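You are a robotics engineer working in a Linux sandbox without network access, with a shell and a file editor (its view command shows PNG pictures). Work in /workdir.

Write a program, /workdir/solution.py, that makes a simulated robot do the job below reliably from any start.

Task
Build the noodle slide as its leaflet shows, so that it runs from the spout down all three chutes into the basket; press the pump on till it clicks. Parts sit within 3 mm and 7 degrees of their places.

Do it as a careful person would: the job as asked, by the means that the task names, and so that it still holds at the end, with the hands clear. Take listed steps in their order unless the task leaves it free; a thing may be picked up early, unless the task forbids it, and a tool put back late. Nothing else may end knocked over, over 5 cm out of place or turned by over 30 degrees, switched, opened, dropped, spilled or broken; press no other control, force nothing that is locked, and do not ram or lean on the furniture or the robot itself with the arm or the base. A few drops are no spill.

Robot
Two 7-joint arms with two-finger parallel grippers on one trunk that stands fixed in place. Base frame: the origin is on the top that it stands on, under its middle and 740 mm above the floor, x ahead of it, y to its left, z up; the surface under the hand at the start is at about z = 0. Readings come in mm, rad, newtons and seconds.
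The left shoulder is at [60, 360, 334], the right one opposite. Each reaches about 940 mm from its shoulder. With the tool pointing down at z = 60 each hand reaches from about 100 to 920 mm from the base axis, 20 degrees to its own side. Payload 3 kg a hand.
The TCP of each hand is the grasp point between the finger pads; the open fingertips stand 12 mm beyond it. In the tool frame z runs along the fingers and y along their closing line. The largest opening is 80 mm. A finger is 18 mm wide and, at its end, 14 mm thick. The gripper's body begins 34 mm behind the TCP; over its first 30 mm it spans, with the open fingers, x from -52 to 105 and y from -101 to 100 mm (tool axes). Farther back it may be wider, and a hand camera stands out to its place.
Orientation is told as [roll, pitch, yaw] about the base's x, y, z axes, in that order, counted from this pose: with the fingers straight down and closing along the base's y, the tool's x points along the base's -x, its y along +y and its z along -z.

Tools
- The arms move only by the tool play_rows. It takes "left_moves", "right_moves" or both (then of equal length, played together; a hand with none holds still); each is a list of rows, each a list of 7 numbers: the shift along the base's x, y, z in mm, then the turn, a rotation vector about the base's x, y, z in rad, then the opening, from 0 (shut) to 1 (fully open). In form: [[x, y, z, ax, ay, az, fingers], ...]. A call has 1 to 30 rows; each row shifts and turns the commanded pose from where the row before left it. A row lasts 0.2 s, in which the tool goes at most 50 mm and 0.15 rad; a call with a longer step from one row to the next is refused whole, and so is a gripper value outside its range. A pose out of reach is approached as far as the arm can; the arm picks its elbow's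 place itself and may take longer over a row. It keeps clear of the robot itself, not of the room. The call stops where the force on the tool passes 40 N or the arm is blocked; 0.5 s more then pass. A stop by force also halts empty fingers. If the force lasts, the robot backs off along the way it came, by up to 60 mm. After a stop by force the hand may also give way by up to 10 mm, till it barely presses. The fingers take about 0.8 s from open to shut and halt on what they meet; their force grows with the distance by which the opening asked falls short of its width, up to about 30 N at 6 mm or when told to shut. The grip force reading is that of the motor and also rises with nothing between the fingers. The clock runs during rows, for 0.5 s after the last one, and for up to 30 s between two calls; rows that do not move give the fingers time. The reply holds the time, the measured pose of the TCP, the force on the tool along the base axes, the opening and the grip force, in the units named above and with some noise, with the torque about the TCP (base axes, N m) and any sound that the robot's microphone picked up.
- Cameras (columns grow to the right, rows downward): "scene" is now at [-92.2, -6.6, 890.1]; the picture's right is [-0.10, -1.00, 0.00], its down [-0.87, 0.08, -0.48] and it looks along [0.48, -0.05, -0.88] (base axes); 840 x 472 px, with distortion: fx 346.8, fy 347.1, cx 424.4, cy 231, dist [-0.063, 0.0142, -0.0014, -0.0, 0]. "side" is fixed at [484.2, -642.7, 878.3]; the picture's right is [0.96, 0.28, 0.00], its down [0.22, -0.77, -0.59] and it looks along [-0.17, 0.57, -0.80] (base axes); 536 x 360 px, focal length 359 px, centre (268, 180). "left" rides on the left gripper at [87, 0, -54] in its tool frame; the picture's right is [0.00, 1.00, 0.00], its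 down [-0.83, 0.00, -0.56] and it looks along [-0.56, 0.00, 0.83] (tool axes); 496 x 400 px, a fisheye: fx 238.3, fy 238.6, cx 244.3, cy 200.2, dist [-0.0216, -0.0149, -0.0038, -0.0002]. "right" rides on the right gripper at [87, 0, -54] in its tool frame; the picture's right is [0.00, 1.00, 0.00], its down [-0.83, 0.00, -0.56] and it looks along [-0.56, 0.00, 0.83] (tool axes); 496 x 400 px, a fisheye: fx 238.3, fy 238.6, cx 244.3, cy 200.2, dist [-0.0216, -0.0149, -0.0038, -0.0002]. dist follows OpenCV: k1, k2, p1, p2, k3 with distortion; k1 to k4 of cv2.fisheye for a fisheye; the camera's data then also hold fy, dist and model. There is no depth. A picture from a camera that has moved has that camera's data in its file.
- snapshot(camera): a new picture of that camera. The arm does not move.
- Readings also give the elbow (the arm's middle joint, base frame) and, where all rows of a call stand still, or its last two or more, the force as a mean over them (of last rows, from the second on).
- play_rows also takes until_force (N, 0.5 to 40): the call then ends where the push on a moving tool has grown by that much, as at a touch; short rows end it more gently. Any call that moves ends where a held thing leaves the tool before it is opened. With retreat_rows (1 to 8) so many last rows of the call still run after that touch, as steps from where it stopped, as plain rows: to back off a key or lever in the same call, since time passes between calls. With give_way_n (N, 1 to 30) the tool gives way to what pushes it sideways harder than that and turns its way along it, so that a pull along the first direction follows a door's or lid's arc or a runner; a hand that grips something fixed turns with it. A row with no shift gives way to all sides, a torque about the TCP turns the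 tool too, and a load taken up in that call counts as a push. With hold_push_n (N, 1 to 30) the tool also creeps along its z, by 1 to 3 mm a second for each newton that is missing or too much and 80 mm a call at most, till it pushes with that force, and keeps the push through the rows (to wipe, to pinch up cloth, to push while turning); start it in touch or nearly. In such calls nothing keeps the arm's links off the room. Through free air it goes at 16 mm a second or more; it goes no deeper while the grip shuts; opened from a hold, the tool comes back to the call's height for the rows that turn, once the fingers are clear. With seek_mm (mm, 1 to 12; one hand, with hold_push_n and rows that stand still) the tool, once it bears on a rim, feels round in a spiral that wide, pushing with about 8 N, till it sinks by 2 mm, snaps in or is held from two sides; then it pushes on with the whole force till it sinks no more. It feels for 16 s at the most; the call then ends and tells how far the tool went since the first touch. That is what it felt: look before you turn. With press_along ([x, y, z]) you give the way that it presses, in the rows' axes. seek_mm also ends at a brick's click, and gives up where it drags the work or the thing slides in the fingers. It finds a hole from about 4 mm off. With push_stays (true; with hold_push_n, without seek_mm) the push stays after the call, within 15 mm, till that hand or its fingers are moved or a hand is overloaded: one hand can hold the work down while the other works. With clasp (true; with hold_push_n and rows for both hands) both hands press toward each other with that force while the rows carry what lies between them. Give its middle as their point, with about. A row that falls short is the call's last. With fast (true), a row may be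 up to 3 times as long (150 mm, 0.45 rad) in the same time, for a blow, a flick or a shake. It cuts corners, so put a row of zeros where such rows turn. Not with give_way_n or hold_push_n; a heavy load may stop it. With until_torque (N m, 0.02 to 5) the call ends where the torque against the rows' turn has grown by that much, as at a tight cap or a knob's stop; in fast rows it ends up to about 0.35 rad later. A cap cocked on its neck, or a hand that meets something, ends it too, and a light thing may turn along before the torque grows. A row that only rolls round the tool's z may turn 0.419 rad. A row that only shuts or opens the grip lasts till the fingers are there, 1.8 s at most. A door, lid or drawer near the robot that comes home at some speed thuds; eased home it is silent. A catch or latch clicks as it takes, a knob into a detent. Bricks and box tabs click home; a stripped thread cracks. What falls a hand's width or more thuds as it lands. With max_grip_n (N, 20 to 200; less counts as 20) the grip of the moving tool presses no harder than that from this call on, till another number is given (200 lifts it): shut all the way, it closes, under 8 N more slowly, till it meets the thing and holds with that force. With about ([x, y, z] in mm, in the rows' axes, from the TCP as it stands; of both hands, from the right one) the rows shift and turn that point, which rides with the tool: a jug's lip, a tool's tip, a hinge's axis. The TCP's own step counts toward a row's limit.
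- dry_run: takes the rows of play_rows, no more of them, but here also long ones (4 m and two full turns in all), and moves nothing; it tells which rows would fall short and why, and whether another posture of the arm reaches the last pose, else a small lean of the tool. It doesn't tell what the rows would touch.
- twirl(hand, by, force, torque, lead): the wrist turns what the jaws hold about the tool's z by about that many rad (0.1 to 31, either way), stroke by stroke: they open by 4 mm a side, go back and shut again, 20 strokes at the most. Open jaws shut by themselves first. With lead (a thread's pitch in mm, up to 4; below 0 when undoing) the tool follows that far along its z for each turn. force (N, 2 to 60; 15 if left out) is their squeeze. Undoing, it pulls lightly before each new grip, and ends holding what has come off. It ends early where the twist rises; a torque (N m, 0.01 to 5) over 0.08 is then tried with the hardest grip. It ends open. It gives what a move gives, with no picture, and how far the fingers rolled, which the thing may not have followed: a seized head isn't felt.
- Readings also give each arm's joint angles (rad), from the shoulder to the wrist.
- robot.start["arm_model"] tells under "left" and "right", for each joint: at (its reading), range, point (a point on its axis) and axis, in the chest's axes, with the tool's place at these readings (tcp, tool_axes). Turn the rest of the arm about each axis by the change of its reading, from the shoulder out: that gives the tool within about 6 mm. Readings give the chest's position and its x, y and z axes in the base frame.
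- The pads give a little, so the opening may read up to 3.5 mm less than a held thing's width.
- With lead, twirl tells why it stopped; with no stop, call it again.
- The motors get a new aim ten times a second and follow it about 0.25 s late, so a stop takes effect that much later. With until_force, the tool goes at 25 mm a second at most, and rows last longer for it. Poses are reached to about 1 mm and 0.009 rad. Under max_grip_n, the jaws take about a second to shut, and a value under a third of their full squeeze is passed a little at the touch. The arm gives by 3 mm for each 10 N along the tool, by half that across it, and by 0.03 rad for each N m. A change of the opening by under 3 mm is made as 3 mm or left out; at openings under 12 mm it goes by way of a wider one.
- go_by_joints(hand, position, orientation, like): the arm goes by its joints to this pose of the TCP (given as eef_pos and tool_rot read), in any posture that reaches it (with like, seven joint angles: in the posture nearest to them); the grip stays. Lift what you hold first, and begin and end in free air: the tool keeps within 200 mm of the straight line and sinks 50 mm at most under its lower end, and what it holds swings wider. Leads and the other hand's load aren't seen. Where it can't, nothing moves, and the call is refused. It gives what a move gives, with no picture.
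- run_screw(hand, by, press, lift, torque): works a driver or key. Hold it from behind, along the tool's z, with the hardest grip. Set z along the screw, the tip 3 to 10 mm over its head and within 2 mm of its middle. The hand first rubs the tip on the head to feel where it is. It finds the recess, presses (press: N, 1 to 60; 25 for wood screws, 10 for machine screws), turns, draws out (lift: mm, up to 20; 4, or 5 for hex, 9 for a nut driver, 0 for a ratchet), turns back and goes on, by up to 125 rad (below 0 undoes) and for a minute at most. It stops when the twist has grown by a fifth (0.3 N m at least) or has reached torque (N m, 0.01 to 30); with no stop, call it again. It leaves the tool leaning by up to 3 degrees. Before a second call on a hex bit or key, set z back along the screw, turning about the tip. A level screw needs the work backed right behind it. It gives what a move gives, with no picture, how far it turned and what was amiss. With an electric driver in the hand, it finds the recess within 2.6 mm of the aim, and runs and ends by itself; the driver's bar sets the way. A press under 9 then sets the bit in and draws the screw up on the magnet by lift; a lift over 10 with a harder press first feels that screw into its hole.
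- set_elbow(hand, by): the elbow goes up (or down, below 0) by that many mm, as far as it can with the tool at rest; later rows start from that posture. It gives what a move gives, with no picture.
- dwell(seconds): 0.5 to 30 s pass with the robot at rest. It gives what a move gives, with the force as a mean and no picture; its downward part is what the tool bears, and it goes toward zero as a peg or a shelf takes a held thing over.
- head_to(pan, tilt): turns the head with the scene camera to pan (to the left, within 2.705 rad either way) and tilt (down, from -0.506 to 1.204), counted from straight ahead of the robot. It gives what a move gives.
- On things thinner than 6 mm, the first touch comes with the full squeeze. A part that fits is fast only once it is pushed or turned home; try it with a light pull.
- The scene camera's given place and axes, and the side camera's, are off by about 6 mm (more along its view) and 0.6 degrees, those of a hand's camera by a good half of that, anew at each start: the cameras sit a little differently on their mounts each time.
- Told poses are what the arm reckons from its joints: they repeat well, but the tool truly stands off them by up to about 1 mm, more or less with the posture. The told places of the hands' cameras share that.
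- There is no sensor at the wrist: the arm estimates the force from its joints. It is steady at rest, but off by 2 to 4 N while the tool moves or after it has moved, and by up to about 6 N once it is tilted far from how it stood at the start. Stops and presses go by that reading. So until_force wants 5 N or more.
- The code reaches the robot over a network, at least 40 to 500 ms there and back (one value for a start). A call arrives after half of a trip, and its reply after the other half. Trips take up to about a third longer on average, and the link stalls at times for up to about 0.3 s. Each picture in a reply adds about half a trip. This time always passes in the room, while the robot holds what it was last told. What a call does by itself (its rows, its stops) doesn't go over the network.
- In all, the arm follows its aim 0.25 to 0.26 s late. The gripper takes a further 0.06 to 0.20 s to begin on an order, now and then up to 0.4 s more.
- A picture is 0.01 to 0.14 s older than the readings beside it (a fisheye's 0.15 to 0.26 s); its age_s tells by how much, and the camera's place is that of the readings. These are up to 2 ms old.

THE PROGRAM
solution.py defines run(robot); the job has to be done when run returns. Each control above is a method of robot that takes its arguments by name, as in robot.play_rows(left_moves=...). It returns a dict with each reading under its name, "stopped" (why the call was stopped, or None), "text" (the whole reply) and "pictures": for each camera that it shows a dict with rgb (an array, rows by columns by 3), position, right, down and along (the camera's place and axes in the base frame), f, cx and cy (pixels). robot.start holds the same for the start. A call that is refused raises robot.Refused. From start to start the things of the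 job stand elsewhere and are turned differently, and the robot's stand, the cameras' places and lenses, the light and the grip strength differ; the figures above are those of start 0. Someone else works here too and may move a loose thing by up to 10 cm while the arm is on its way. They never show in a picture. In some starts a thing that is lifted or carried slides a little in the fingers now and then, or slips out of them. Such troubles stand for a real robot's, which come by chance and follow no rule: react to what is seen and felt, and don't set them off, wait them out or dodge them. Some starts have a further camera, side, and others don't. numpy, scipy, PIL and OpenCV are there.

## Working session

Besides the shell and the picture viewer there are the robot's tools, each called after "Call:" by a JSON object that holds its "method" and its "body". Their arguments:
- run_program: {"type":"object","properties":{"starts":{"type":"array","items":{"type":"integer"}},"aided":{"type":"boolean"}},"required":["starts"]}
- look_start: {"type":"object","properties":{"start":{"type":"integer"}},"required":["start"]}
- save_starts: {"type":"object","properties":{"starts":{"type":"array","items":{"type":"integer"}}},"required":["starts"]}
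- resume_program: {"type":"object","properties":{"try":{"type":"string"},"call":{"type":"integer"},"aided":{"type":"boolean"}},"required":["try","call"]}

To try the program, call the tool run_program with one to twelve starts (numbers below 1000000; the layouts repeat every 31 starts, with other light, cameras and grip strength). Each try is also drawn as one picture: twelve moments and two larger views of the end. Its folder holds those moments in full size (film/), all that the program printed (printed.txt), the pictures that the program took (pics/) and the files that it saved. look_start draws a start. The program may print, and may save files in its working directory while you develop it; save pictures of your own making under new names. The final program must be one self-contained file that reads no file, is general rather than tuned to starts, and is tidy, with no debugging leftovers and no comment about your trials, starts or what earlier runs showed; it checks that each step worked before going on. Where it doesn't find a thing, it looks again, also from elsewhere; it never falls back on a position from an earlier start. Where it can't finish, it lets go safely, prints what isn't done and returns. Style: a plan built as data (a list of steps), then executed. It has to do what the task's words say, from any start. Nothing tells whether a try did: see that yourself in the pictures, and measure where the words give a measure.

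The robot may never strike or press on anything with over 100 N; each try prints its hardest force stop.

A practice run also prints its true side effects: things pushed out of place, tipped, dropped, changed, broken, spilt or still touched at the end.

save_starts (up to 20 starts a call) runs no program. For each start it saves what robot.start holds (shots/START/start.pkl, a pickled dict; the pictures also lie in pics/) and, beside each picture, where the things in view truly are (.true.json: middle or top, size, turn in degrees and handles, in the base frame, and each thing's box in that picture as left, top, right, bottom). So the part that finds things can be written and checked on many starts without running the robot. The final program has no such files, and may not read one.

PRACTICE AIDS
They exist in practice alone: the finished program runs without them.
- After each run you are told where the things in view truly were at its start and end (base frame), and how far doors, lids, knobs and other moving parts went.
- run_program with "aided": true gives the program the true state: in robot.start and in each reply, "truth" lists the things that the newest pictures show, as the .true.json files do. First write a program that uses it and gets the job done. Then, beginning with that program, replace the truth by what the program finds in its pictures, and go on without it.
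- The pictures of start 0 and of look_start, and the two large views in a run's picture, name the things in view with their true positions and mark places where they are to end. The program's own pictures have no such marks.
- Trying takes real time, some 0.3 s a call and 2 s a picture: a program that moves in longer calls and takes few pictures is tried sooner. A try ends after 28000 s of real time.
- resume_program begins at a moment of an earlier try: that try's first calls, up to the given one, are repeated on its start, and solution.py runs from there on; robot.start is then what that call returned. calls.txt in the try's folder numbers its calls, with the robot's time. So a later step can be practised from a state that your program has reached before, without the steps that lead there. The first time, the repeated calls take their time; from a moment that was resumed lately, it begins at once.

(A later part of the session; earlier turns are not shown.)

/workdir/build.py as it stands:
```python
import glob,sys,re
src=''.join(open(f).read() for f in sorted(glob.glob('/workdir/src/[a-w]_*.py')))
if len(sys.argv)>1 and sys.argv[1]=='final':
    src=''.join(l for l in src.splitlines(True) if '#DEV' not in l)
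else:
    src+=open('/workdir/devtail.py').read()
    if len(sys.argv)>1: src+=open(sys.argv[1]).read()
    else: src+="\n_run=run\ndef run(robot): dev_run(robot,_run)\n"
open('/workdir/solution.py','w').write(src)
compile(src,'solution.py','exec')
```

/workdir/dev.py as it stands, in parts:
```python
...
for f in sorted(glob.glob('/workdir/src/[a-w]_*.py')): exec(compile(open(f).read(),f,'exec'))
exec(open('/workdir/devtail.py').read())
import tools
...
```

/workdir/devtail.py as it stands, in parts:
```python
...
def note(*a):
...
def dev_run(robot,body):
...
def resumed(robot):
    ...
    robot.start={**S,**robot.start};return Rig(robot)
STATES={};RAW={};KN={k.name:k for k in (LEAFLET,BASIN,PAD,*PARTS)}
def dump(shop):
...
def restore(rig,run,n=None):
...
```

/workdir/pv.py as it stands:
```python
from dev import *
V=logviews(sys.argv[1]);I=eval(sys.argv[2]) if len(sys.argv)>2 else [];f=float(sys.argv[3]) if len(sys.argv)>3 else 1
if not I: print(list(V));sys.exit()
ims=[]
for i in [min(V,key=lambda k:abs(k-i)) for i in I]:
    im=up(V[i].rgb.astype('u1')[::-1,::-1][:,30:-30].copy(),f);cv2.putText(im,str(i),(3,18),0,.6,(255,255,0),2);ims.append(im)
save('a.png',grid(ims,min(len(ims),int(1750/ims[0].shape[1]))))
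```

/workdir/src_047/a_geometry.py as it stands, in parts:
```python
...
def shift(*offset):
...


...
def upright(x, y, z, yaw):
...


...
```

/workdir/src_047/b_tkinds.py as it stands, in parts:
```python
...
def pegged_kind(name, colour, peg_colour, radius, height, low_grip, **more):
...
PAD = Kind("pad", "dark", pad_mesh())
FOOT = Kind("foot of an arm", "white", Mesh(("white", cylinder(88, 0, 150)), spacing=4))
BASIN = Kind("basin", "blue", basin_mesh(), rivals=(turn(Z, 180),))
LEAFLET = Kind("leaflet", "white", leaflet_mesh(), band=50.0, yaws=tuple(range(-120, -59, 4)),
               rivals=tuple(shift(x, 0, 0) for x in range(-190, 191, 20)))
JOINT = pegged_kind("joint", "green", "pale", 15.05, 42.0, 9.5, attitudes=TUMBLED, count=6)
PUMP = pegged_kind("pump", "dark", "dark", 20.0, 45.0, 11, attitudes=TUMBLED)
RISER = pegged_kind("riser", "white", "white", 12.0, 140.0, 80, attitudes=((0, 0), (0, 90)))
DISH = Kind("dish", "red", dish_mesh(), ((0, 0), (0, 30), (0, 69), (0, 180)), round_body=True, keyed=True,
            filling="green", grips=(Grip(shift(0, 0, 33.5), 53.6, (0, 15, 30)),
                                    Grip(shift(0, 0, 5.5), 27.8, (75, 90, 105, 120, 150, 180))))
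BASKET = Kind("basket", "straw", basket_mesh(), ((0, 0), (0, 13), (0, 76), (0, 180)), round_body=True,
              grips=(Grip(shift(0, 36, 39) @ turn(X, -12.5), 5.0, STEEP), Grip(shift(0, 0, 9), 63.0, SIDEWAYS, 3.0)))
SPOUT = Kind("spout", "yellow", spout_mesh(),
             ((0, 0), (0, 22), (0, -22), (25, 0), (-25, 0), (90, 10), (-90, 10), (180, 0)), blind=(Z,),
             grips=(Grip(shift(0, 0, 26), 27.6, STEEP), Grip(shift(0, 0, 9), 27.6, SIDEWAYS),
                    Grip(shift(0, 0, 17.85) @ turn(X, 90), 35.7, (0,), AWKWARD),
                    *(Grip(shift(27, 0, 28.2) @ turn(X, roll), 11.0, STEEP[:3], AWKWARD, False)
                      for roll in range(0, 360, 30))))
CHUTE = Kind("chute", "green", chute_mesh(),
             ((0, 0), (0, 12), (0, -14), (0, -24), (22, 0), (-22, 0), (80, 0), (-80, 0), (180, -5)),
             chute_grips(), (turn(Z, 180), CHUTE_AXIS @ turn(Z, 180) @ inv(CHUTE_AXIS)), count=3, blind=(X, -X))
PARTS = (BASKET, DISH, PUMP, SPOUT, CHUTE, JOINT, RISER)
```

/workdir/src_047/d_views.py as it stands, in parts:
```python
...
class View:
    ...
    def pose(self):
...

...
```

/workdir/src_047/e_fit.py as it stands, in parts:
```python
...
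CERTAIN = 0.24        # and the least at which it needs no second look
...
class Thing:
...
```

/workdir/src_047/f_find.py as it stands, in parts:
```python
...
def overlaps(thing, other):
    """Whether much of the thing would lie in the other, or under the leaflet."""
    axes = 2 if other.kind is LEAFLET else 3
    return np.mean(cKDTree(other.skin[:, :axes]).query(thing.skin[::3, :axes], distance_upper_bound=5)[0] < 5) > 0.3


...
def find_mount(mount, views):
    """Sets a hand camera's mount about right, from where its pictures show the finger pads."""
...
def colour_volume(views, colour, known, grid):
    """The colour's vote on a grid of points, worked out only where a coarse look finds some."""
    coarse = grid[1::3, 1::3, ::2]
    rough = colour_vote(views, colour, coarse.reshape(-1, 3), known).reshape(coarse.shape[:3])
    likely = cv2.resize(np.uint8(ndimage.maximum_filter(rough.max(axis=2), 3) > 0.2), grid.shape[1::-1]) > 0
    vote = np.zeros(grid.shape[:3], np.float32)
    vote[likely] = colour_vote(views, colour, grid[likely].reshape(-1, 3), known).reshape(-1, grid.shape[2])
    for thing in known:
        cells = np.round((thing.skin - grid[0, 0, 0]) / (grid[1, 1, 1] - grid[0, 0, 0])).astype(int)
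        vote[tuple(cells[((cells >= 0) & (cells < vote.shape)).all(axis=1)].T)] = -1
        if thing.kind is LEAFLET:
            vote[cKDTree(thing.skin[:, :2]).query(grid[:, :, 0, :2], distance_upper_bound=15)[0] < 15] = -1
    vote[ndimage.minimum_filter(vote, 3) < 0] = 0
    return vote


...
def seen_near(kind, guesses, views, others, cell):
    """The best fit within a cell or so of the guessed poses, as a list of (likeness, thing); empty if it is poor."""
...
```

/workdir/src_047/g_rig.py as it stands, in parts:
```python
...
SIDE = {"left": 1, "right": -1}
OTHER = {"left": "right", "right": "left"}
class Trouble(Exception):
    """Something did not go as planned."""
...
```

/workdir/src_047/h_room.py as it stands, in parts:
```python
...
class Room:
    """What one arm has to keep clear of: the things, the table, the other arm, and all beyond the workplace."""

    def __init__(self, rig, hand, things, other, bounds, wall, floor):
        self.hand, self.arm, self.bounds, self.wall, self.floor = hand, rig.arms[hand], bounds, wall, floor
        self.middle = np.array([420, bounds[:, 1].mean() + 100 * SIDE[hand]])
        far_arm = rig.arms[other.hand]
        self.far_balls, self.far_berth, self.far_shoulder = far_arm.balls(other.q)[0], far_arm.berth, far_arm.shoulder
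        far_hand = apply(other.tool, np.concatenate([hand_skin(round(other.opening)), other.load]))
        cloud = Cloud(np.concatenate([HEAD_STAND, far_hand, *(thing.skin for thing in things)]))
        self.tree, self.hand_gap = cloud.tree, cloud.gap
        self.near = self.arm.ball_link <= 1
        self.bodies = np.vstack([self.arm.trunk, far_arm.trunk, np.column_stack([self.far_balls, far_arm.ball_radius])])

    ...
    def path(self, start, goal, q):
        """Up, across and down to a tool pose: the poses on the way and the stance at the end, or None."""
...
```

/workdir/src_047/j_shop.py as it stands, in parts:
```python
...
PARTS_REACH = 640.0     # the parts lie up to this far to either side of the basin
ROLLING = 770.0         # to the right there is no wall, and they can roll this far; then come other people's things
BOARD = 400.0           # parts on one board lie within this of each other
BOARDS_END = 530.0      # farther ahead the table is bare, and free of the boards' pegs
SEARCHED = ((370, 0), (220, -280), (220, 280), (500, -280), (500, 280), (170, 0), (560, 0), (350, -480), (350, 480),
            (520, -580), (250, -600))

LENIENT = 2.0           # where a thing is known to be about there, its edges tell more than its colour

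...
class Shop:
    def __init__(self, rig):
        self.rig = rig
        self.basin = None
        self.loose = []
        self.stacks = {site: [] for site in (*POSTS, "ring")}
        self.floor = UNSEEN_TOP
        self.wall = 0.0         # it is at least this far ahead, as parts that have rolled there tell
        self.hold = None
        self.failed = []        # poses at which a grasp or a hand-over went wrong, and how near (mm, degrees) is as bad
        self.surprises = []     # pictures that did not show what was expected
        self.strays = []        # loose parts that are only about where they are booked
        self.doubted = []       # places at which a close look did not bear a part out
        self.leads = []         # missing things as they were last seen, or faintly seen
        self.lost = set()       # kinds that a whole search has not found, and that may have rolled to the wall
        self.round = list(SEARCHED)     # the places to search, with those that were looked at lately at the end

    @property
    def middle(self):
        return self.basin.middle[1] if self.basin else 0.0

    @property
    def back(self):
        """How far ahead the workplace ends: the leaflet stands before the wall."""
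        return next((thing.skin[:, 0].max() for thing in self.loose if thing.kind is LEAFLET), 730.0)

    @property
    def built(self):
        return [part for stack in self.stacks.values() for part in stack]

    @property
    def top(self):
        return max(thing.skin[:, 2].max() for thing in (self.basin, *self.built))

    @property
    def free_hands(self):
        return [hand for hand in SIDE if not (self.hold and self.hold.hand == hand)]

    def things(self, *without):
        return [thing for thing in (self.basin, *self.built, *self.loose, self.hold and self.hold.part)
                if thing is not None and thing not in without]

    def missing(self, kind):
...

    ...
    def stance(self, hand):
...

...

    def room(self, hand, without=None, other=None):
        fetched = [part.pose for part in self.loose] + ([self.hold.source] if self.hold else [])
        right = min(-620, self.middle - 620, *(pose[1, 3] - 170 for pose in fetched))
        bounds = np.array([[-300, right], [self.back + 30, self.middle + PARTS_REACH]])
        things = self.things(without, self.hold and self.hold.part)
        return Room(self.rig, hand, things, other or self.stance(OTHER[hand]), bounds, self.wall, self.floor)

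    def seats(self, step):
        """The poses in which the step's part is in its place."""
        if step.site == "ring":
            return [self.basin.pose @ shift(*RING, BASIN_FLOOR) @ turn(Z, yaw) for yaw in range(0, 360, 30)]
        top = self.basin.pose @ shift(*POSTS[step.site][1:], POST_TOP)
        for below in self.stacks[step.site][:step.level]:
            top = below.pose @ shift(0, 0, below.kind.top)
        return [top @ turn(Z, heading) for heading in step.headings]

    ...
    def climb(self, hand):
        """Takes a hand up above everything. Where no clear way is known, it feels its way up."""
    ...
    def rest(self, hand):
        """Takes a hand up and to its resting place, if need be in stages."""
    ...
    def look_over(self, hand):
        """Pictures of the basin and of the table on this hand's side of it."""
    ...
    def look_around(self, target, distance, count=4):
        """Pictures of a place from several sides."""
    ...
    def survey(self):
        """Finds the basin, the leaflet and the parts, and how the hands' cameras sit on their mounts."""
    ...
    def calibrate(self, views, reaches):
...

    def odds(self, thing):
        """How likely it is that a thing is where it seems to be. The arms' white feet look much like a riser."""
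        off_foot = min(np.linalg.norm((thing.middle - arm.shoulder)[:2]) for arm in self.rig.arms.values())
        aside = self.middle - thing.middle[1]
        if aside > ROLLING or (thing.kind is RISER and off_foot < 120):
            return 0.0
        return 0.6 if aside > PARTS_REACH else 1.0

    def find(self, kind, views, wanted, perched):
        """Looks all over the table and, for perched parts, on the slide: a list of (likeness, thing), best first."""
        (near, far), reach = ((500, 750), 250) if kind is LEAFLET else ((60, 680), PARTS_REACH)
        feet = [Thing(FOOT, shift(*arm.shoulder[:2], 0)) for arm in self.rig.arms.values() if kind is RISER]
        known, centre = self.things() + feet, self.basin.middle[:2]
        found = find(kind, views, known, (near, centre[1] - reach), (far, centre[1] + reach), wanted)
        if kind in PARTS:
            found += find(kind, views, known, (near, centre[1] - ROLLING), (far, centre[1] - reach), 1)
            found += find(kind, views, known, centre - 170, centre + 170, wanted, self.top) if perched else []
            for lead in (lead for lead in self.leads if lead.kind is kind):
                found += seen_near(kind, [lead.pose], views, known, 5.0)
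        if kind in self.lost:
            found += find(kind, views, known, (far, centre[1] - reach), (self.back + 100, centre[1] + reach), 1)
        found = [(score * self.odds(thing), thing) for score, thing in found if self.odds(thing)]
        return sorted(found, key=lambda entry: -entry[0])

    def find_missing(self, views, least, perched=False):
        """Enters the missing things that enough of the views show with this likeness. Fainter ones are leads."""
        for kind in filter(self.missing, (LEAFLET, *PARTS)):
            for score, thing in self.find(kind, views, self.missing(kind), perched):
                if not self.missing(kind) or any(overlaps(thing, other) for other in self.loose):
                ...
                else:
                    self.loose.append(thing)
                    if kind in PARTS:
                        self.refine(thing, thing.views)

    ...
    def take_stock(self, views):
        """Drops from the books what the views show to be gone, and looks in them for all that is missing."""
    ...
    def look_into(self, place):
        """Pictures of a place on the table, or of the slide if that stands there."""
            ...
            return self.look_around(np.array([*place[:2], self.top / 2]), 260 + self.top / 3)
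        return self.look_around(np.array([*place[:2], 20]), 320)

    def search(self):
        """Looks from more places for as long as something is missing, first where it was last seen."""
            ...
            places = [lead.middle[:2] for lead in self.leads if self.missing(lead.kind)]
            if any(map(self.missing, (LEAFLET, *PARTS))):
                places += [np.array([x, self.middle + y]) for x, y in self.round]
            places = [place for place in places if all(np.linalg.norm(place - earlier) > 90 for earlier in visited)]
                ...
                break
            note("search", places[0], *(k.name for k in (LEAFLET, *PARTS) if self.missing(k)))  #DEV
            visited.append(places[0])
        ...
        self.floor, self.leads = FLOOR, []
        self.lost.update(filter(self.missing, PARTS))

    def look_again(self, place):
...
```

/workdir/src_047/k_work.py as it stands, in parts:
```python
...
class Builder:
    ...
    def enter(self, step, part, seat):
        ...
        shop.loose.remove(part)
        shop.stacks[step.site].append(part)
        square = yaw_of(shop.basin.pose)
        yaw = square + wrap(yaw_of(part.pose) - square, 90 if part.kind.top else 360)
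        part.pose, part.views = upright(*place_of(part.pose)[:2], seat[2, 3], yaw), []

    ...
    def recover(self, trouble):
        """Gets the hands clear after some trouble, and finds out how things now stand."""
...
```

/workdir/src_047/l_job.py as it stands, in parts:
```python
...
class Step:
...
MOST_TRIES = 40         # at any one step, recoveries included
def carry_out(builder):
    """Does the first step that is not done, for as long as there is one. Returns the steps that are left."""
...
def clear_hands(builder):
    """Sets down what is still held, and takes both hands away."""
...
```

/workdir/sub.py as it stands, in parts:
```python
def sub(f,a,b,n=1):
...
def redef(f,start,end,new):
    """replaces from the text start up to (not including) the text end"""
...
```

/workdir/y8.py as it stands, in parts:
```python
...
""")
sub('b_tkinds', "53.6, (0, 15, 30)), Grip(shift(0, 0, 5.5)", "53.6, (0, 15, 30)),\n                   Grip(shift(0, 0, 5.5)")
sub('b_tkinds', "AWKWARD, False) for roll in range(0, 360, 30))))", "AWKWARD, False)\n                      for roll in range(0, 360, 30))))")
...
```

```bash
cd /workdir && export OMP_NUM_THREADS=1 OPENBLAS_NUM_THREADS=1 && python - <<'EOF'
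from sub import *
sub('b_tkinds','JOINT = pegged_kind(','''NEXT_LEAFLET = replace(LEAFLET, name="leaflet on the next table")
LEAFLETS = (LEAFLET, NEXT_LEAFLET)
JOINT = pegged_kind(''')
sub('f_find','axes = 2 if other.kind is LEAFLET else 3','axes = 2 if other.kind in LEAFLETS else 3')
sub('f_find','or under the leaflet.','or under a leaflet.')
sub('f_find','        if thing.kind is LEAFLET:','        if thing.kind in LEAFLETS:')
sub('h_room','def __init__(self, rig, hand, things, other, bounds, wall, floor):','def __init__(self, rig, hand, obstacles, other, bounds, wall, floor):')
sub('h_room','far_hand, *(thing.skin for thing in things)]))','far_hand, *obstacles]))')
sub('j_shop','''ROLLING = 770.0         # to the right there is no wall, and they can roll this far; then come other people's things
''','''ROLLING = 770.0         # to the right there is no wall: they can roll this far on this table,
NEXT_TABLE = 1100.0     # and this far on the next, among other people's things
''')
sub('j_shop','''            (520, -580), (250, -600))
''','''            (520, -580), (250, -600))
NEXT_DOOR = ((600, -1000), (500, -830), (270, -850))
''')
sub('j_shop','''        self.lost = set()       # kinds that a whole search has not found, and that may have rolled to the wall
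''','''        self.in_vain = 0        # how many places have been searched since a part was last fitted
''')
sub('j_shop','''    @property
    def built(self):''','''    @property
    def roaming(self):
        """Whether the search has been so long that it takes in the next table."""
        return self.in_vain >= 2 * len(SEARCHED)

    @property
    def range(self):
        """How far to the right of the basin parts are looked for."""
        return NEXT_TABLE if self.roaming else ROLLING

    @property
    def sought(self):
        return list(filter(self.missing, (*LEAFLETS[:1 + self.roaming], *PARTS)))

    @property
    def built(self):''')
redef('j_shop','    def room(self, hand','    def seats(','''    def strange_ground(self, fetched):
        """Points over the next table, as high as things may stand there. Once its leaflet is known they are low, and
        leave a well around each part that is to be fetched."""
        grid = np.mgrid[150:800:15, -1400:-ROLLING:15, 0:1].reshape(3, -1).T + self.middle * Y
        if self.missing(NEXT_LEAFLET):
            return grid + 280 * Z
        return grid[cdist(grid[:, :2], fetched).min(axis=1, initial=np.inf) > 140] + 80 * Z

    def room(self, hand, without=None, other=None):
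        poses = [part.pose for part in self.loose if part.kind in PARTS] + ([self.hold.source] if self.hold else [])
        fetched = np.reshape([pose[:2, 3] for pose in poses], (-1, 2))
        right = min(-620, self.middle - self.range + 150, *fetched[:, 1] - 170)
        bounds = np.array([[-300, right], [self.back + 30, self.middle + PARTS_REACH]])
        obstacles = [thing.skin for thing in self.things(without, self.hold and self.hold.part)]
        if self.roaming:
            obstacles.append(self.strange_ground(fetched))
        return Room(self.rig, hand, obstacles, other or self.stance(OTHER[hand]), bounds, self.wall, self.floor)

''')
sub('j_shop','        if aside > ROLLING or (','        if aside > self.range or (')
redef('j_shop','        (near, far), reach = ((500, 750), 250)','        found = [(score * self.odds','''        feet = [Thing(FOOT, shift(*arm.shoulder[:2], 0)) for arm in self.rig.arms.values() if kind is RISER]
        known, centre = self.things() + feet, self.basin.middle[:2]
        if kind in LEAFLETS:
            y = centre[1] - NEXT_TABLE * (kind is NEXT_LEAFLET)
            return find(kind, views, known, (500, y - 250), (750, y + 250), 1)
        near, far = 60, 680
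        left, right, farthest = centre[1] + PARTS_REACH, centre[1] - PARTS_REACH, centre[1] - self.range
        found = find(kind, views, known, (near, right), (far, left), wanted)
        found += find(kind, views, known, (near, farthest), (far, right), 1)
        found += find(kind, views, known, centre - 170, centre + 170, wanted, self.top) if perched else []
        for lead in (lead for lead in self.leads if lead.kind is kind):
            found += seen_near(kind, [lead.pose], views, known, 5.0)
        if self.in_vain >= len(SEARCHED):       # it may have rolled to the wall
            found += find(kind, views, known, (far, farthest), (self.back + 100, left), 1)
''')
sub('j_shop','        for kind in filter(self.missing, (LEAFLET, *PARTS)):','        for kind in self.sought:')
sub('j_shop','''        return self.look_around(np.array([*place[:2], 20]), 320)''','''        from_afar = place[1] < self.middle - ROLLING and NEXT_LEAFLET in self.sought
        return self.look_around(np.array([*place[:2], 20]), 430 if from_afar else 320)''')
sub('j_shop','''            if any(map(self.missing, (LEAFLET, *PARTS))):
                places += [np.array([x, self.middle + y]) for x, y in self.round]''','''            if self.sought:
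                places += [np.array([x, self.middle + y]) for x, y in (*NEXT_DOOR * self.roaming, *self.round)]''')
sub('j_shop','*(k.name for k in (LEAFLET, *PARTS) if self.missing(k)))  #DEV','*(k.name for k in self.sought), self.in_vain)  #DEV')
sub('j_shop','''        self.lost.update(filter(self.missing, PARTS))
''','')
sub('k_work','''        shop.stacks[step.site].append(part)
''','''        shop.stacks[step.site].append(part)
        shop.in_vain = 0
''')
sub('devtail.py','(LEAFLET,BASIN,PAD,*PARTS)','(*LEAFLETS,BASIN,PAD,*PARTS)')
EOF
grep -n "def search" -A22 src/j_shop.py
```

```text
417:    def search(self):
418-        """Looks from more places for as long as something is missing, first where it was last seen."""
419-        self.floor, visited = UNSEEN_TOP, []
420-        while True:
421-            places = [lead.middle[:2] for lead in self.leads if self.missing(lead.kind)]
422-            if self.sought:
423-                places += [np.array([x, self.middle + y]) for x, y in (*NEXT_DOOR * self.roaming, *self.round)]
424-            places = [place for place in places if all(np.linalg.norm(place - earlier) > 90 for earlier in visited)]
425-            if not places:
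426-                break
427-            note("search", places[0], *(k.name for k in self.sought), self.in_vain)  #DEV
428-            visited.append(places[0])
429-            self.round.sort(key=lambda place: np.linalg.norm(places[0] - place - [0, self.middle]) < 90)
430-            self.take_stock(self.look_into(places[0]))
431-        self.floor, self.leads = FLOOR, []
432-
433-    def look_again(self, place):
434-        """Finds out what has moved near a place."""
435-        for hand in SIDE:
436-            self.climb(hand)
437-        self.floor = UNSEEN_TOP
438-        views, self.surprises = self.surprises + self.look_into(place), []
439-        for part in self.strays:
```

```bash
cd /workdir && export OMP_NUM_THREADS=1 OPENBLAS_NUM_THREADS=1 && python - <<'EOF'
from sub import *
sub('j_shop','''            self.take_stock(self.look_into(places[0]))
''','''            self.take_stock(self.look_into(places[0]))
            self.in_vain += any(map(self.missing, PARTS))
''')
sub('k_work','''        shop.in_vain = 0
''','''        if not shop.roaming:
            shop.in_vain = 0
''')
sub('j_shop','# how many places have been searched since a part was last fitted','# how many places have been searched in vain for a part')
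EOF
cat > e_res.py <<'EOF'
def run(robot):
    def body(rec):
        rec.n=389;rig=resumed(rec);shop=Shop(rig);B=Builder(shop);B.surveyed=True
        shop.basin=Thing(BASIN,upright(378,106,0,-91))
        def put(kind,site,h=0):
            top=shop.seats(Step('fit',kind,site,len(shop.stacks[site]),(h,)))[0];shop.stacks[site].append(Thing(kind,top,clicked=kind is PUMP))
        put(DISH,'red post');put(BASKET,'ring');put(PUMP,'black post');put(JOINT,'first green post');put(CHUTE,'first green post',180)
        put(JOINT,'second green post');put(JOINT,'second green post');put(CHUTE,'second green post',-90);put(JOINT,'third green post');put(JOINT,'third green post')
        rig.asked['right']=0
        for hand in SIDE: shop.climb(hand)
        views=[v for hand in SIDE for v in shop.look_over(hand)]
        for hand in SIDE: find_mount(rig.mounts[hand],views)
        shop.calibrate(views,(5,4,3,2,2));shop.find_missing(views,CERTAIN)
        note('sought',*(k.name for k in shop.sought),*rig.mounts.values())
        shop.in_vain=20
        B.recover(Trouble('dropped'))
        global MOST_TRIES;MOST_TRIES=10
        print('left',len(carry_out(B)));clear_hands(B)
    dev_run(robot,body)
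EOF
python build.py e_res.py && awk 'length>120' src/*.py | grep -v "#DEV"
```

```text
(no output)
```

Call:
{"method": "resume_program", "body": {"try": "048_start254", "call": 389}}

```text
start 254: the program ran to its end; ended at 1862 s after 400 calls; force stops 1, the hardest at 40 N; side effects: none; picture: runs/049_start254/film.png
truly, at the start (base frame, mm): noodle slide basin middle [378.0, 106.0, 25.0], turned -91.0 degrees; bamboo joint middle [447.0, -231.0, 36.0], turned 174.0 degrees; bamboo chute middle [213.0, 388.0, 32.0], turned 127.0 degrees; bamboo joint middle [202.0, -38.0, 15.0], turned 179.0 degrees; bamboo joint middle [542.0, -265.0, 15.0], turned 92.0 degrees; bamboo chute middle [324.0, 371.0, 32.0], turned -91.0 degrees; bamboo joint middle [283.0, -311.0, 36.0], turned 15.0 degrees; bamboo joint middle [367.0, -56.0, 25.0], turned -180.0 degrees; bamboo joint middle [161.0, -126.0, 15.0], turned -94.0 degrees; bamboo chute middle [519.0, 409.0, 24.0], turned 51.0 degrees; noodle basket middle [455.0, -135.0, 33.0], turned -90.0 degrees; spring onion dish middle [167.0, -250.0, 19.0], turned -19.0 degrees; riser pipe middle [465.0, -305.0, 85.0], turned -90.0 degrees; water spout middle [430.0, 558.0, 17.0], turned 55.0 degrees; water pump middle [377.0, -167.0, 28.0], turned 53.0 degrees; noodle slide leaflet middle [647.0, 71.0, 133.0], turned -89.0 degrees
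truly, at the end (base frame, mm): noodle slide basin middle [378.0, 106.0, 25.0], turned -91.0 degrees; bamboo joint middle [308.0, 70.0, 64.0], turned -91.0 degrees; bamboo chute middle [567.0, -258.0, 24.0], turned -180.0 degrees; bamboo joint middle [448.0, 103.0, 64.0], turned 179.0 degrees; bamboo joint middle [448.0, 102.0, 148.0], turned -1.0 degrees; bamboo chute middle [308.0, 69.0, 102.0], turned 89.0 degrees; bamboo joint middle [394.0, 16.0, 64.0], turned -1.0 degrees; bamboo joint middle [394.0, 16.0, 106.0], turned 89.0 degrees; bamboo joint middle [448.0, 103.0, 106.0], turned -91.0 degrees; bamboo chute middle [395.0, 16.0, 144.0], turned 179.0 degrees; noodle basket middle [317.0, 183.0, 29.0], turned -123.0 degrees; spring onion dish middle [386.0, 136.0, 53.0], turned 0.0 degrees; riser pipe middle [465.0, -305.0, 85.0], turned -90.0 degrees; water spout middle [430.0, 558.0, 17.0], turned 55.0 degrees; water pump middle [450.0, 213.0, 66.0], turned -1.0 degrees
fit joint (third green post): the right hand was stopped in row 21 (right hand): the held thing left the tool; the commanded pose is now the measured one
fit joint (third green post): the joint is not where it was
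fit chute (third green post): the chute is not in the fingers as it should be
fit chute (third green post): the chute is not in the fingers as it should be
fit chute (third green post): the chute is not in the fingers as it should be
fit chute (third green post): the chute is not in the fingers as it should be
fit chute (third green post): the chute does not go onto its peg
left 4
calls 789 pics 106 cpu 186 clock [1861.8]
```

```bash
cd /workdir; grep -v "basin seen\|lowered" runs/049_start254/notes.txt | cut -c1-175 | awk 'NR<=100'
```

```text
433 basin (377.9 106.4 0.3 y-90.9 t0.0) 0.18 <0.0 0.0 0.0|0.0 0.0 0.0> <2.6 -2.7 -5.6|-0.2 0.0 -0.0> <1.7 -9.7 -4.1|-1.2 -0.2 -0.1>
433 spout (420.3 535.9 7.0 y58.1 t24.9) 0.39 6
433 chute (212.7 388.8 7.9 y126.6 t0.0) 0.45 7
433 faint joint (308.9 47.0 38.1 y-136.4 t13.2) 0.48 0
433 faint joint (311.8 110.7 17.2 y-88.5 t21.9) 0.22 1
433 faint joint (532.9 -681.0 39.3 y61.5 t50.6) 0.10 1
433 faint riser (462.9 -305.9 10.1 y1.0 t2.7) 0.21 6
433 sought joint riser <0.0 0.0 0.0|0.0 0.0 0.0> <2.6 -2.7 -5.6|-0.2 0.0 -0.0> <1.7 -9.7 -4.1|-1.2 -0.2 -0.1>
445 faint joint (465.2 64.0 37.7 y88.6 t73.8) 0.26 1
445 faint joint (295.5 27.8 41.2 y27.1 t79.1) 0.25 1
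445 faint joint (488.2 10.5 95.8 y111.2 t9.9) 0.22 1
445 faint joint (486.4 12.5 123.4 y-124.3 t49.0) 0.20 2
445 faint joint (298.0 40.3 27.8 y-97.4 t13.0) 0.20 1
445 faint joint (465.9 64.2 34.4 y125.5 t65.8) 0.19 1
445 faint joint (339.2 37.9 43.4 y112.9 t97.0) 0.17 1
445 faint joint (353.5 20.0 58.8 y-172.4 t94.7) 0.16 1
445 faint riser (652.7 387.6 1.4 y34.7 t62.9) 0.60 0
445 riser (467.1 -307.2 8.0 y-0.4 t0.0) 0.21 4
445 search [305.8 41.5] joint 20
459 faint joint (385.1 -0.3 43.0 y-90.4 t15.2) 0.18 1
459 search [531.3 -659.5] joint 21
465 search [456.9 89.6] leaflet on the next table joint 22
477 faint joint (349.7 72.6 49.1 y176.6 t86.3) 0.17 1
477 faint joint (478.8 2.2 188.6 y158.7 t95.4) 0.16 1
477 search [470.2 -1.1] leaflet on the next table joint 23
489 search [600.0 -892.7] leaflet on the next table joint 24
495 faint leaflet on the next table (645.9 -1154.0 -0.0 y-90.6 t0.0) 0.23 1
495 faint leaflet on the next table (746.6 -1032.3 -0.0 y-87.1 t0.0) 0.17 1
495 faint joint (540.1 -708.9 16.6 y2.3 t97.8) 0.22 1
495 search [625.4 -1153.8] leaflet on the next table joint 25
495 search [726.1 -1033.4] leaflet on the next table joint 26
495 search [270.0 -742.7] leaflet on the next table joint 27
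507 joint (544.6 -709.4 16.2 y-12.9 t90.2) 0.27 3
507 STEP fit joint (third green post) 2
507 effort joint 1
507 pick right (544.6 -709.4 16.2 y-12.9 t90.2) (553.5 -708.4 18.1 y6.6 t14.8) 105.00
512    loose seen <-0.8 -1.2 0.5|-1.6 6.8 2.7> 0.21 2.10
512 joint (544.7 -710.3 16.6 y-5.1 t91.1) 0.21 4
512 effort joint 1
512 pick right (544.7 -710.3 16.6 y-5.1 t91.1) (553.7 -709.1 18.3 y7.8 t13.9) 105.00
514    loose seen <-0.8 0.1 0.2|-0.9 6.0 1.2> 0.20 1.80
514 joint (544.6 -710.3 17.5 y0.5 t93.2) 0.20 5
517    gripped joint 29.00 30.10 <-0.4 -0.2 0.4|-0.2 -0.2 0.4> [0.2 0.2 3.1] 
519    held seen <9.8 -0.2 -2.6|-3.4 -4.2 1.0> 0.28 24
519 hand over (400.0 -70.0 230.0 y120.1 t107.5) (395.6 -62.8 243.6 y26.2 t28.5)
520    stop: stopped in row 21 (right hand): the held thing left the tool; the commanded pose is now th
520    sound: heard thud, thud
521 TROUBLE the right hand was stopped in row 21 (right hand): the held thing left the tool; the commanded pose is now the measured one
532 faint joint (155.9 360.2 31.2 y54.4 t103.7) 0.43 0
532 faint joint (286.9 142.8 34.9 y-76.5 t94.8) 0.34 0
532 faint joint (324.1 29.8 36.1 y113.9 t77.1) 0.22 1
532 joint (363.4 -577.6 16.1 y-110.8 t85.6) 0.26 3
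532 STEP fit joint (third green post) 2
532 effort joint 1
532 pick right (363.4 -577.6 16.1 y-110.8 t85.6) (361.2 -586.7 18.8 y-104.2 t4.4) 90.00
537    loose seen <-0.3 2.2 -0.2|-0.7 4.7 1.1> 0.15 2.98
537 TROUBLE the joint is not where it was
548 faint joint (366.4 -575.8 14.8 y-107.7 t91.2) 0.15 5
548 faint joint (366.5 -575.9 14.5 y-108.2 t90.8) 0.15 5
548 search [356.6 -604.7] joint 27
559 joint (367.1 -575.7 14.7 y-109.4 t90.4) 0.28 4
559 STEP fit joint (third green post) 2
559 effort joint 1
559 pick right (367.1 -575.7 14.7 y-109.4 t90.4) (364.7 -584.9 16.6 y-104.5 t0.4) 90.00
563    loose seen <-0.6 -0.3 -3.3|0.7 -2.3 0.1> 0.26 1.28
563 joint (367.0 -575.7 15.1 y-109.2 t90.9) 0.25 5
566    gripped joint 29.00 30.10 <-0.1 -0.3 0.2|-0.2 0.2 -0.2> [0.7 0.5 1.5] 
568    held seen <7.1 -0.3 -3.7|-1.7 -2.3 0.4> 0.37 24
570 aside None
575    set down (363.3 -450.8 19.1 y-3.7 t87.5) [-1.2 0.4 2.5]
591 joint (369.8 -443.4 14.2 y-32.1 t89.6) 0.29 4
591 STEP fit joint (third green post) 2
591 effort joint 1
591 pick right (369.8 -443.4 14.2 y-32.1 t89.6) (379.2 -443.3 16.2 y0.6 t0.4) 90.00
594    loose seen <-0.6 -0.8 -3.4|0.8 -1.1 -0.8> 0.24 1.46
594 joint (369.7 -443.6 14.4 y-32.8 t89.8) 0.25 5
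597    gripped joint 29.00 30.10 <0.2 0.5 0.5|0.0 0.0 -0.1> [-0.4 1.1 2.7] 
599    held seen <7.2 0.6 -3.8|-0.4 -0.7 1.0> 0.34 24
599 deliver right (392.0 -140.9 20.6 y46.5 t0.6)
600 aside (380.4 -152.6 23.0 y12.2 t89.8)
601    stop: stopped in row 13 (right hand): the force on the tool changed by as much as was asked; the
601    set down (380.1 -152.6 30.0 y12.0 t89.6) [-0.5 -2.0 2.6]
618 joint (384.5 -149.3 22.1 y17.6 t90.2) 0.31 4
618 STEP fit joint (third green post) 2
618 effort joint 1
618 pick right (384.5 -149.3 22.1 y17.6 t90.2) (391.0 -142.3 24.1 y-133.0 t0.2) 90.00
621    loose seen <-2.4 -1.0 3.6|-0.7 2.4 -2.8> 0.30 2.26
621 joint (384.7 -149.0 21.7 y12.6 t89.8) 0.27 5
624    gripped joint 29.00 30.10 <-0.0 -0.1 0.5|-0.3 -0.2 0.3> [-0.1 -0.5 2.1] 
626    held seen <7.1 0.1 -4.8|1.7 -1.0 0.6> 0.30 24
626 hand over (400.0 270.0 230.0 y-150.9 t103.3) (404.5 272.8 262.7 y-152.1 t29.1)
631    held seen <-0.5 -0.2 0.3|-0.7 0.1 0.1> 0.22 108
634    gripped joint 28.80 30.10 <0.3 -0.5 0.4|0.0 0.2 -0.1> [1.6 0.5 1.5] 
639    held seen <5.3 -0.4 4.5|0.4 0.6 1.7> 0.29 24
639 deliver left (446.1 102.7 161.8 y-148.8 t15.3)
641    held seen <0.6 -0.1 2.5|0.2 1.0 0.3> 0.27 24
647    placed <-0.1 0.2 1.1|0.0 0.1 0.6> 0.30
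647 STEP fit chute (third green post) 3
647 effort chute a
647 pick right (212.7 388.8 7.9 y126.6 t0.0) (248.6 340.5 56.5 y126.6 t10.0) 10.00
```

```bash
cd /workdir && export OMP_NUM_THREADS=1 OPENBLAS_NUM_THREADS=1 && cp e_res.py e_res254.py && cat > e_sv.py <<'EOF'
def run(robot):
    def body(rec):
        shop=Shop(resumed(rec));shop.survey();dump(shop)
    dev_run(robot,body)
EOF
python build.py e_sv.py
```

```text
(no output)
```

Call:
{"method": "resume_program", "body": {"try": "048_start254", "call": 1}}

```text
start 254: the program ran to its end; ended at 88 s after 48 calls; force stops 0; side effects: none; picture: runs/050_start254/film.png
truly, at the start (base frame, mm): noodle slide basin middle [378.0, 106.0, 25.0], turned -91.0 degrees; bamboo joint middle [447.0, -231.0, 36.0], turned 174.0 degrees; bamboo chute middle [213.0, 388.0, 32.0], turned 127.0 degrees; bamboo joint middle [202.0, -38.0, 15.0], turned 179.0 degrees; bamboo joint middle [542.0, -265.0, 15.0], turned 92.0 degrees; bamboo chute middle [324.0, 371.0, 32.0], turned -91.0 degrees; bamboo joint middle [283.0, -311.0, 36.0], turned 15.0 degrees; bamboo joint middle [367.0, -56.0, 25.0], turned -180.0 degrees; bamboo joint middle [161.0, -126.0, 15.0], turned -94.0 degrees; bamboo chute middle [519.0, 409.0, 24.0], turned 51.0 degrees; noodle basket middle [455.0, -135.0, 33.0], turned -90.0 degrees; spring onion dish middle [167.0, -250.0, 19.0], turned -19.0 degrees; riser pipe middle [465.0, -305.0, 85.0], turned -90.0 degrees; water spout middle [430.0, 558.0, 17.0], turned 55.0 degrees; water pump middle [377.0, -167.0, 28.0], turned 53.0 degrees; noodle slide leaflet middle [647.0, 71.0, 133.0], turned -89.0 degrees
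truly, at the end (base frame, mm): noodle slide basin middle [378.0, 106.0, 25.0], turned -91.0 degrees; bamboo joint middle [447.0, -231.0, 36.0], turned 174.0 degrees; bamboo chute middle [213.0, 388.0, 32.0], turned 127.0 degrees; bamboo joint middle [202.0, -38.0, 15.0], turned 179.0 degrees; bamboo joint middle [542.0, -265.0, 15.0], turned 92.0 degrees; bamboo chute middle [324.0, 371.0, 32.0], turned -91.0 degrees; bamboo joint middle [283.0, -311.0, 36.0], turned 15.0 degrees; bamboo joint middle [367.0, -56.0, 25.0], turned -180.0 degrees; bamboo joint middle [161.0, -126.0, 15.0], turned -94.0 degrees; bamboo chute middle [519.0, 409.0, 24.0], turned 51.0 degrees; noodle basket middle [455.0, -135.0, 33.0], turned -90.0 degrees; spring onion dish middle [167.0, -250.0, 19.0], turned -19.0 degrees; riser pipe middle [465.0, -305.0, 85.0], turned -90.0 degrees; water spout middle [430.0, 558.0, 17.0], turned 55.0 degrees; water pump middle [377.0, -167.0, 28.0], turned 53.0 degrees; bamboo joint board middle [355.0, -215.0, 11.0], turned -90.0 degrees
calls 48 pics 15 cpu 39 clock [87.3]
```

```bash
cd /workdir && export OMP_NUM_THREADS=1 OPENBLAS_NUM_THREADS=1 && grep "basin (" runs/050_start254/notes.txt | cut -c1-200; python - <<'EOF'
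from sub import *
sub('e_res254.py','''        rec.n=389;rig=resumed(rec);shop=Shop(rig);B=Builder(shop);B.surveyed=True
        shop.basin=Thing(BASIN,upright(378,106,0,-91))
''','''        rec.n=389;rig=resumed(rec);shop=restore(rig,'050_start254');B=Builder(shop);B.surveyed=True
        shop.loose=[t for t in shop.loose if t.kind in (LEAFLET,SPOUT,RISER) or (t.kind is CHUTE and t.middle[0]<260)]
''')
redef('e_res254.py','        for hand in SIDE: shop.climb','        B.recover','''        shop.in_vain=18
''')
sub('e_res254.py','MOST_TRIES=10','MOST_TRIES=16')
sub('j_shop','''                    self.loose.append(thing)
''','''                    self.loose.append(thing)
                    note("booked", kind.name, thing.pose, score, count)  #DEV
''')
EOF
python build.py e_res254.py
```

```text
48 basin (377.8 105.9 0.2 y-90.9 t0.0) 0.37 <0.0 0.0 0.0|0.0 0.0 0.0> <2.5 -2.6 -5.6|-0.1 0.0 -0.1> <1.2 -4.3 1.2|-0.3 0.0 -0.1>
48 basin (377.8 105.9 0.2 y-90.9 t0.0) 0.37 <0.0 0.0 0.0|0.0 0.0 0.0> <2.5 -2.6 -5.6|-0.1 0.0 -0.1> <1.2 -4.3 1.2|-0.3 0.0 -0.1>
```

Call:
{"method": "resume_program", "body": {"try": "048_start254", "call": 389}}

```text
start 254: the program ran to its end; ended at 1412 s after 228 calls; force stops 0; side effects: none; picture: runs/051_start254/film.png
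truly, at the start (base frame, mm): noodle slide basin middle [378.0, 106.0, 25.0], turned -91.0 degrees; bamboo joint middle [447.0, -231.0, 36.0], turned 174.0 degrees; bamboo chute middle [213.0, 388.0, 32.0], turned 127.0 degrees; bamboo joint middle [202.0, -38.0, 15.0], turned 179.0 degrees; bamboo joint middle [542.0, -265.0, 15.0], turned 92.0 degrees; bamboo chute middle [324.0, 371.0, 32.0], turned -91.0 degrees; bamboo joint middle [283.0, -311.0, 36.0], turned 15.0 degrees; bamboo joint middle [367.0, -56.0, 25.0], turned -180.0 degrees; bamboo joint middle [161.0, -126.0, 15.0], turned -94.0 degrees; bamboo chute middle [519.0, 409.0, 24.0], turned 51.0 degrees; noodle basket middle [455.0, -135.0, 33.0], turned -90.0 degrees; spring onion dish middle [167.0, -250.0, 19.0], turned -19.0 degrees; riser pipe middle [465.0, -305.0, 85.0], turned -90.0 degrees; water spout middle [430.0, 558.0, 17.0], turned 55.0 degrees; water pump middle [377.0, -167.0, 28.0], turned 53.0 degrees; noodle slide leaflet middle [647.0, 71.0, 133.0], turned -89.0 degrees
truly, at the end (base frame, mm): noodle slide basin middle [378.0, 106.0, 25.0], turned -91.0 degrees; bamboo joint middle [308.0, 70.0, 64.0], turned -91.0 degrees; bamboo chute middle [449.0, 103.0, 186.0], turned -91.0 degrees; bamboo joint middle [448.0, 103.0, 64.0], turned 179.0 degrees; bamboo joint middle [449.0, 103.0, 148.0], turned -92.0 degrees; bamboo chute middle [308.0, 69.0, 102.0], turned 89.0 degrees; bamboo joint middle [394.0, 16.0, 64.0], turned -1.0 degrees; bamboo joint middle [394.0, 16.0, 106.0], turned 89.0 degrees; bamboo joint middle [448.0, 103.0, 106.0], turned -91.0 degrees; bamboo chute middle [395.0, 16.0, 144.0], turned 179.0 degrees; noodle basket middle [317.0, 183.0, 29.0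], turned -123.0 degrees; spring onion dish middle [386.0, 136.0, 53.0], turned 0.0 degrees; riser pipe middle [450.0, 213.0, 158.0], turned 1.0 degrees; water spout middle [450.0, 195.0, 239.0], turned -89.0 degrees; water pump middle [450.0, 213.0, 66.0], turned -1.0 degrees
fit joint (third green post): the joint is not where it was
left 0
calls 617 pics 59 cpu 97 clock [1411.9]
```

```bash
cd /workdir; grep -v "basin seen\|lowered" runs/051_start254/notes.txt | cut -c1-150 | awk '/STEP fit chute/{exit}1' | grep -v "faint joint"; python -c "
import glob,os
print([int(os.path.basename(f).split('_')[0]) for f in sorted(glob.glob('runs/051_start254/pics/*.png'))][:45])"
```

```text
399 search [394.1 34.0] joint 18
412 search [220.0 -173.8] joint 19
427 booked joint (383.6 -27.8 171.0 y-27.8 t95.0) 0.18 3
427 joint (383.0 -28.3 171.6 y-26.2 t96.3) 0.19 3
427 STEP fit joint (third green post) 2
427 pick right (383.0 -28.3 171.6 y-26.2 t96.3) (417.3 -34.7 169.0 y-178.0 t57.9) 45.00
433    loose seen <1.1 0.9 0.4|-0.2 -0.9 1.7> 0.00 1.28
433 TROUBLE the joint is not where it was
443 search [410.5 -32.8] joint 19
455 search [564.3 -648.3] joint 20
461 search [323.0 23.7] joint 21
474 search [600.0 -893.4] leaflet on the next table joint 22
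480 faint leaflet on the next table (648.5 -984.3 -0.0 y-90.0 t0.0) 0.39 1
480 search [628.0 -984.2] leaflet on the next table joint 23
480 search [500.0 -723.4] leaflet on the next table joint 24
488 booked leaflet on the next table (649.6 -984.9 0.0 y-89.9 t0.0) 0.43 2
488 booked joint (542.8 -710.7 14.1 y13.5 t88.0) 0.18 3
488 joint (542.7 -710.6 14.1 y13.5 t88.0) 0.29 3
488 STEP fit joint (third green post) 2
488 effort joint 1
488 pick right (542.7 -710.6 14.1 y13.5 t88.0) (550.5 -709.4 16.9 y-170.7 t32.0) 120.00
490    loose seen <-0.3 0.4 -0.7|0.7 1.7 -2.1> 0.34 0.72
490 joint (541.9 -710.3 15.3 y7.4 t90.3) 0.31 4
493    gripped joint 29.00 30.10 <0.4 -0.2 -0.4|0.2 0.1 0.2> [0.7 -0.5 2.8] 
495    held seen <0.6 -0.3 -0.3|-0.7 -0.2 0.0> 0.33 1
495 hand over (400.0 100.0 230.0 y-150.3 t119.8) (422.0 112.7 241.6 y-28.2 t119.8)
501    held seen <-0.5 0.2 0.5|-4.6 0.7 -3.6> 0.28 24
504    gripped joint 30.00 30.10 <-0.3 0.6 -0.2|0.5 -0.0 -0.0> [3.5 -1.8 0.1] 
510    held seen <-0.2 0.6 -1.0|0.3 -0.8 0.6> 0.31 24
510 deliver left (448.4 102.6 154.2 y65.4 t0.7)
512    held seen <-0.0 0.1 0.0|0.0 0.0 -1.1> 0.30 24
519    placed <-0.1 0.0 0.9|-0.4 0.2 -1.2> 0.30
[441, 443, 445, 447, 452, 457, 459, 461, 463, 467, 471, 477, 483, 487, 489, 492, 494, 498, 502, 504, 506, 511, 516, 520, 522, 526, 531, 535, 537, 539, 543, 548, 554, 555, 564, 566, 573, 580, 585, 595, 597, 599, 604, 610, 612]
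```

```bash
cd /workdir && export OMP_NUM_THREADS=1 OPENBLAS_NUM_THREADS=1 && python pv.py 051_start254 "[480,484,488,490,495]" 0.6 2>&1 | tail -2; python - <<'EOF'
from sub import *
sub('j_shop','        right = min(-620, self.middle - self.range + 150, *fetched[:, 1] - 170)','        right = min(-620, self.middle - (NEXT_TABLE if self.roaming else 620), *fetched[:, 1] - 170)')
EOF
cat > e_sv.py <<'EOF'
def run(robot):
    def body(rec):
        shop=Shop(resumed(rec));shop.survey();note('=====');shop.in_vain=22;shop.round=[]
        for k in PARTS: k.count+=1
        shop.search()
        for hand in SIDE: shop.rest(hand)
    dev_run(robot,body)
EOF
python build.py e_sv.py
```

```text
(no output)
```

View /workdir/tmp/a.png

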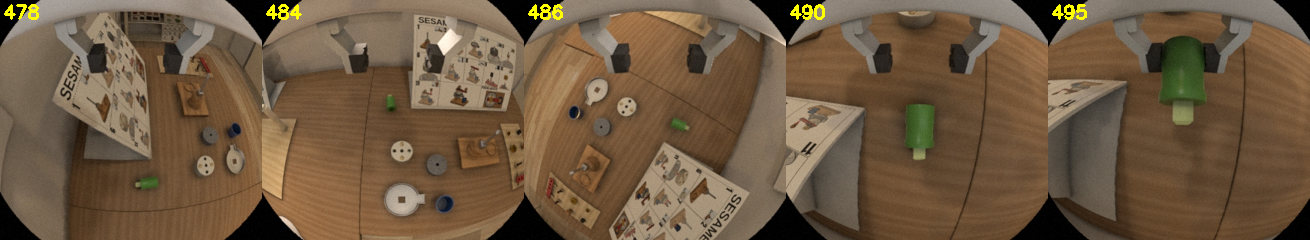

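Call:
{"method": "resume_program", "body": {"try": "047_start252", "call": 1}}

```text
start 252: the program ran to its end; ended at 524 s after 145 calls; force stops 0; side effects: none; picture: runs/052_start252/film.png
truly, at the start (base frame, mm): noodle slide basin middle [355.0, 190.0, 25.0], turned -90.0 degrees; bamboo joint middle [224.0, -67.0, 36.0], turned 94.0 degrees; bamboo chute middle [523.0, 559.0, 24.0], turned -90.0 degrees; bamboo joint middle [230.0, -141.0, 36.0], turned 93.0 degrees; bamboo joint middle [457.0, -148.0, 36.0], turned -101.0 degrees; bamboo chute middle [331.0, 594.0, 32.0], turned 99.0 degrees; bamboo joint middle [273.0, -218.0, 36.0], turned 94.0 degrees; bamboo joint middle [343.0, 36.0, 32.0], turned 69.0 degrees; bamboo joint middle [146.0, -208.0, 15.0], turned -89.0 degrees; bamboo chute middle [423.0, 569.0, 32.0], turned 101.0 degrees; noodle basket middle [455.0, -35.0, 33.0], turned -90.0 degrees; spring onion dish middle [395.0, -130.0, 25.0], turned -90.0 degrees; riser pipe middle [465.0, -205.0, 85.0], turned -90.0 degrees; water pump middle [281.0, -92.0, 28.0], turned 158.0 degrees; noodle slide leaflet middle [644.0, 218.0, 133.0], turned -86.0 degrees; chute board middle [350.0, 495.0, 11.0], turned -88.0 degrees
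truly, at the end (base frame, mm): noodle slide basin middle [355.0, 190.0, 25.0], turned -90.0 degrees; bamboo joint middle [224.0, -67.0, 36.0], turned 94.0 degrees; bamboo chute middle [523.0, 559.0, 24.0], turned -90.0 degrees; bamboo joint middle [230.0, -141.0, 36.0], turned 93.0 degrees; bamboo joint middle [457.0, -148.0, 36.0], turned -101.0 degrees; bamboo chute middle [331.0, 594.0, 32.0], turned 99.0 degrees; bamboo joint middle [273.0, -218.0, 36.0], turned 94.0 degrees; bamboo joint middle [343.0, 36.0, 32.0], turned 69.0 degrees; bamboo joint middle [146.0, -208.0, 15.0], turned -89.0 degrees; bamboo chute middle [423.0, 569.0, 32.0], turned 101.0 degrees; noodle basket middle [455.0, -35.0, 33.0], turned -90.0 degrees; spring onion dish middle [395.0, -130.0, 25.0], turned -90.0 degrees; riser pipe middle [465.0, -205.0, 85.0], turned -90.0 degrees; water spout middle [166.0, 496.0, 16.0], turned -153.0 degrees; water pump middle [281.0, -92.0, 28.0], turned 158.0 degrees
calls 145 pics 46 cpu 171 clock [524.0]
```

Call:
{"method": "resume_program", "body": {"try": "047_start247", "call": 1}}

```text
start 247: the program ran to its end; ended at 413 s after 124 calls; force stops 0; side effects: none; picture: runs/053_start247/film.png
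truly, at the start (base frame, mm): noodle slide basin middle [374.0, -28.0, 25.0], turned -90.0 degrees; bamboo joint middle [270.0, -427.0, 36.0], turned 166.0 degrees; bamboo chute middle [190.0, 157.0, 32.0], turned -177.0 degrees; bamboo joint middle [208.0, -159.0, 15.0], turned 175.0 degrees; bamboo joint middle [199.0, -392.0, 36.0], turned -127.0 degrees; bamboo chute middle [359.0, 256.0, 32.0], turned -90.0 degrees; bamboo joint middle [206.0, -450.0, 36.0], turned 160.0 degrees; bamboo joint middle [369.0, -262.0, 36.0], turned 63.0 degrees; bamboo joint middle [220.0, -322.0, 36.0], turned -60.0 degrees; bamboo chute middle [435.0, 268.0, 32.0], turned -87.0 degrees; noodle basket middle [444.0, -257.0, 33.0], turned -93.0 degrees; spring onion dish middle [522.0, -380.0, 17.0], turned 3.0 degrees; riser pipe middle [445.0, -427.0, 85.0], turned -93.0 degrees; water spout middle [430.0, 425.0, 26.0], turned 2.0 degrees; water pump middle [376.0, -402.0, 28.0], turned 154.0 degrees; noodle slide leaflet middle [641.0, 54.0, 133.0], turned -82.0 degrees
truly, at the end (base frame, mm): noodle slide basin middle [374.0, -28.0, 25.0], turned -90.0 degrees; bamboo joint middle [270.0, -427.0, 36.0], turned 166.0 degrees; bamboo chute middle [190.0, 157.0, 32.0], turned -177.0 degrees; bamboo joint middle [208.0, -159.0, 15.0], turned 175.0 degrees; bamboo joint middle [199.0, -392.0, 36.0], turned -127.0 degrees; bamboo chute middle [359.0, 256.0, 32.0], turned -90.0 degrees; bamboo joint middle [206.0, -450.0, 36.0], turned 160.0 degrees; bamboo joint middle [369.0, -262.0, 36.0], turned 63.0 degrees; bamboo joint middle [220.0, -322.0, 36.0], turned -60.0 degrees; bamboo chute middle [435.0, 268.0, 32.0], turned -87.0 degrees; noodle basket middle [444.0,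 -257.0, 33.0], turned -93.0 degrees; spring onion dish middle [522.0, -380.0, 17.0], turned 3.0 degrees; riser pipe middle [445.0, -427.0, 85.0], turned -93.0 degrees; water spout middle [430.0, 425.0, 26.0], turned 2.0 degrees; water pump middle [376.0, -402.0, 28.0], turned 154.0 degrees
calls 124 pics 41 cpu 160 clock [413.2]
```

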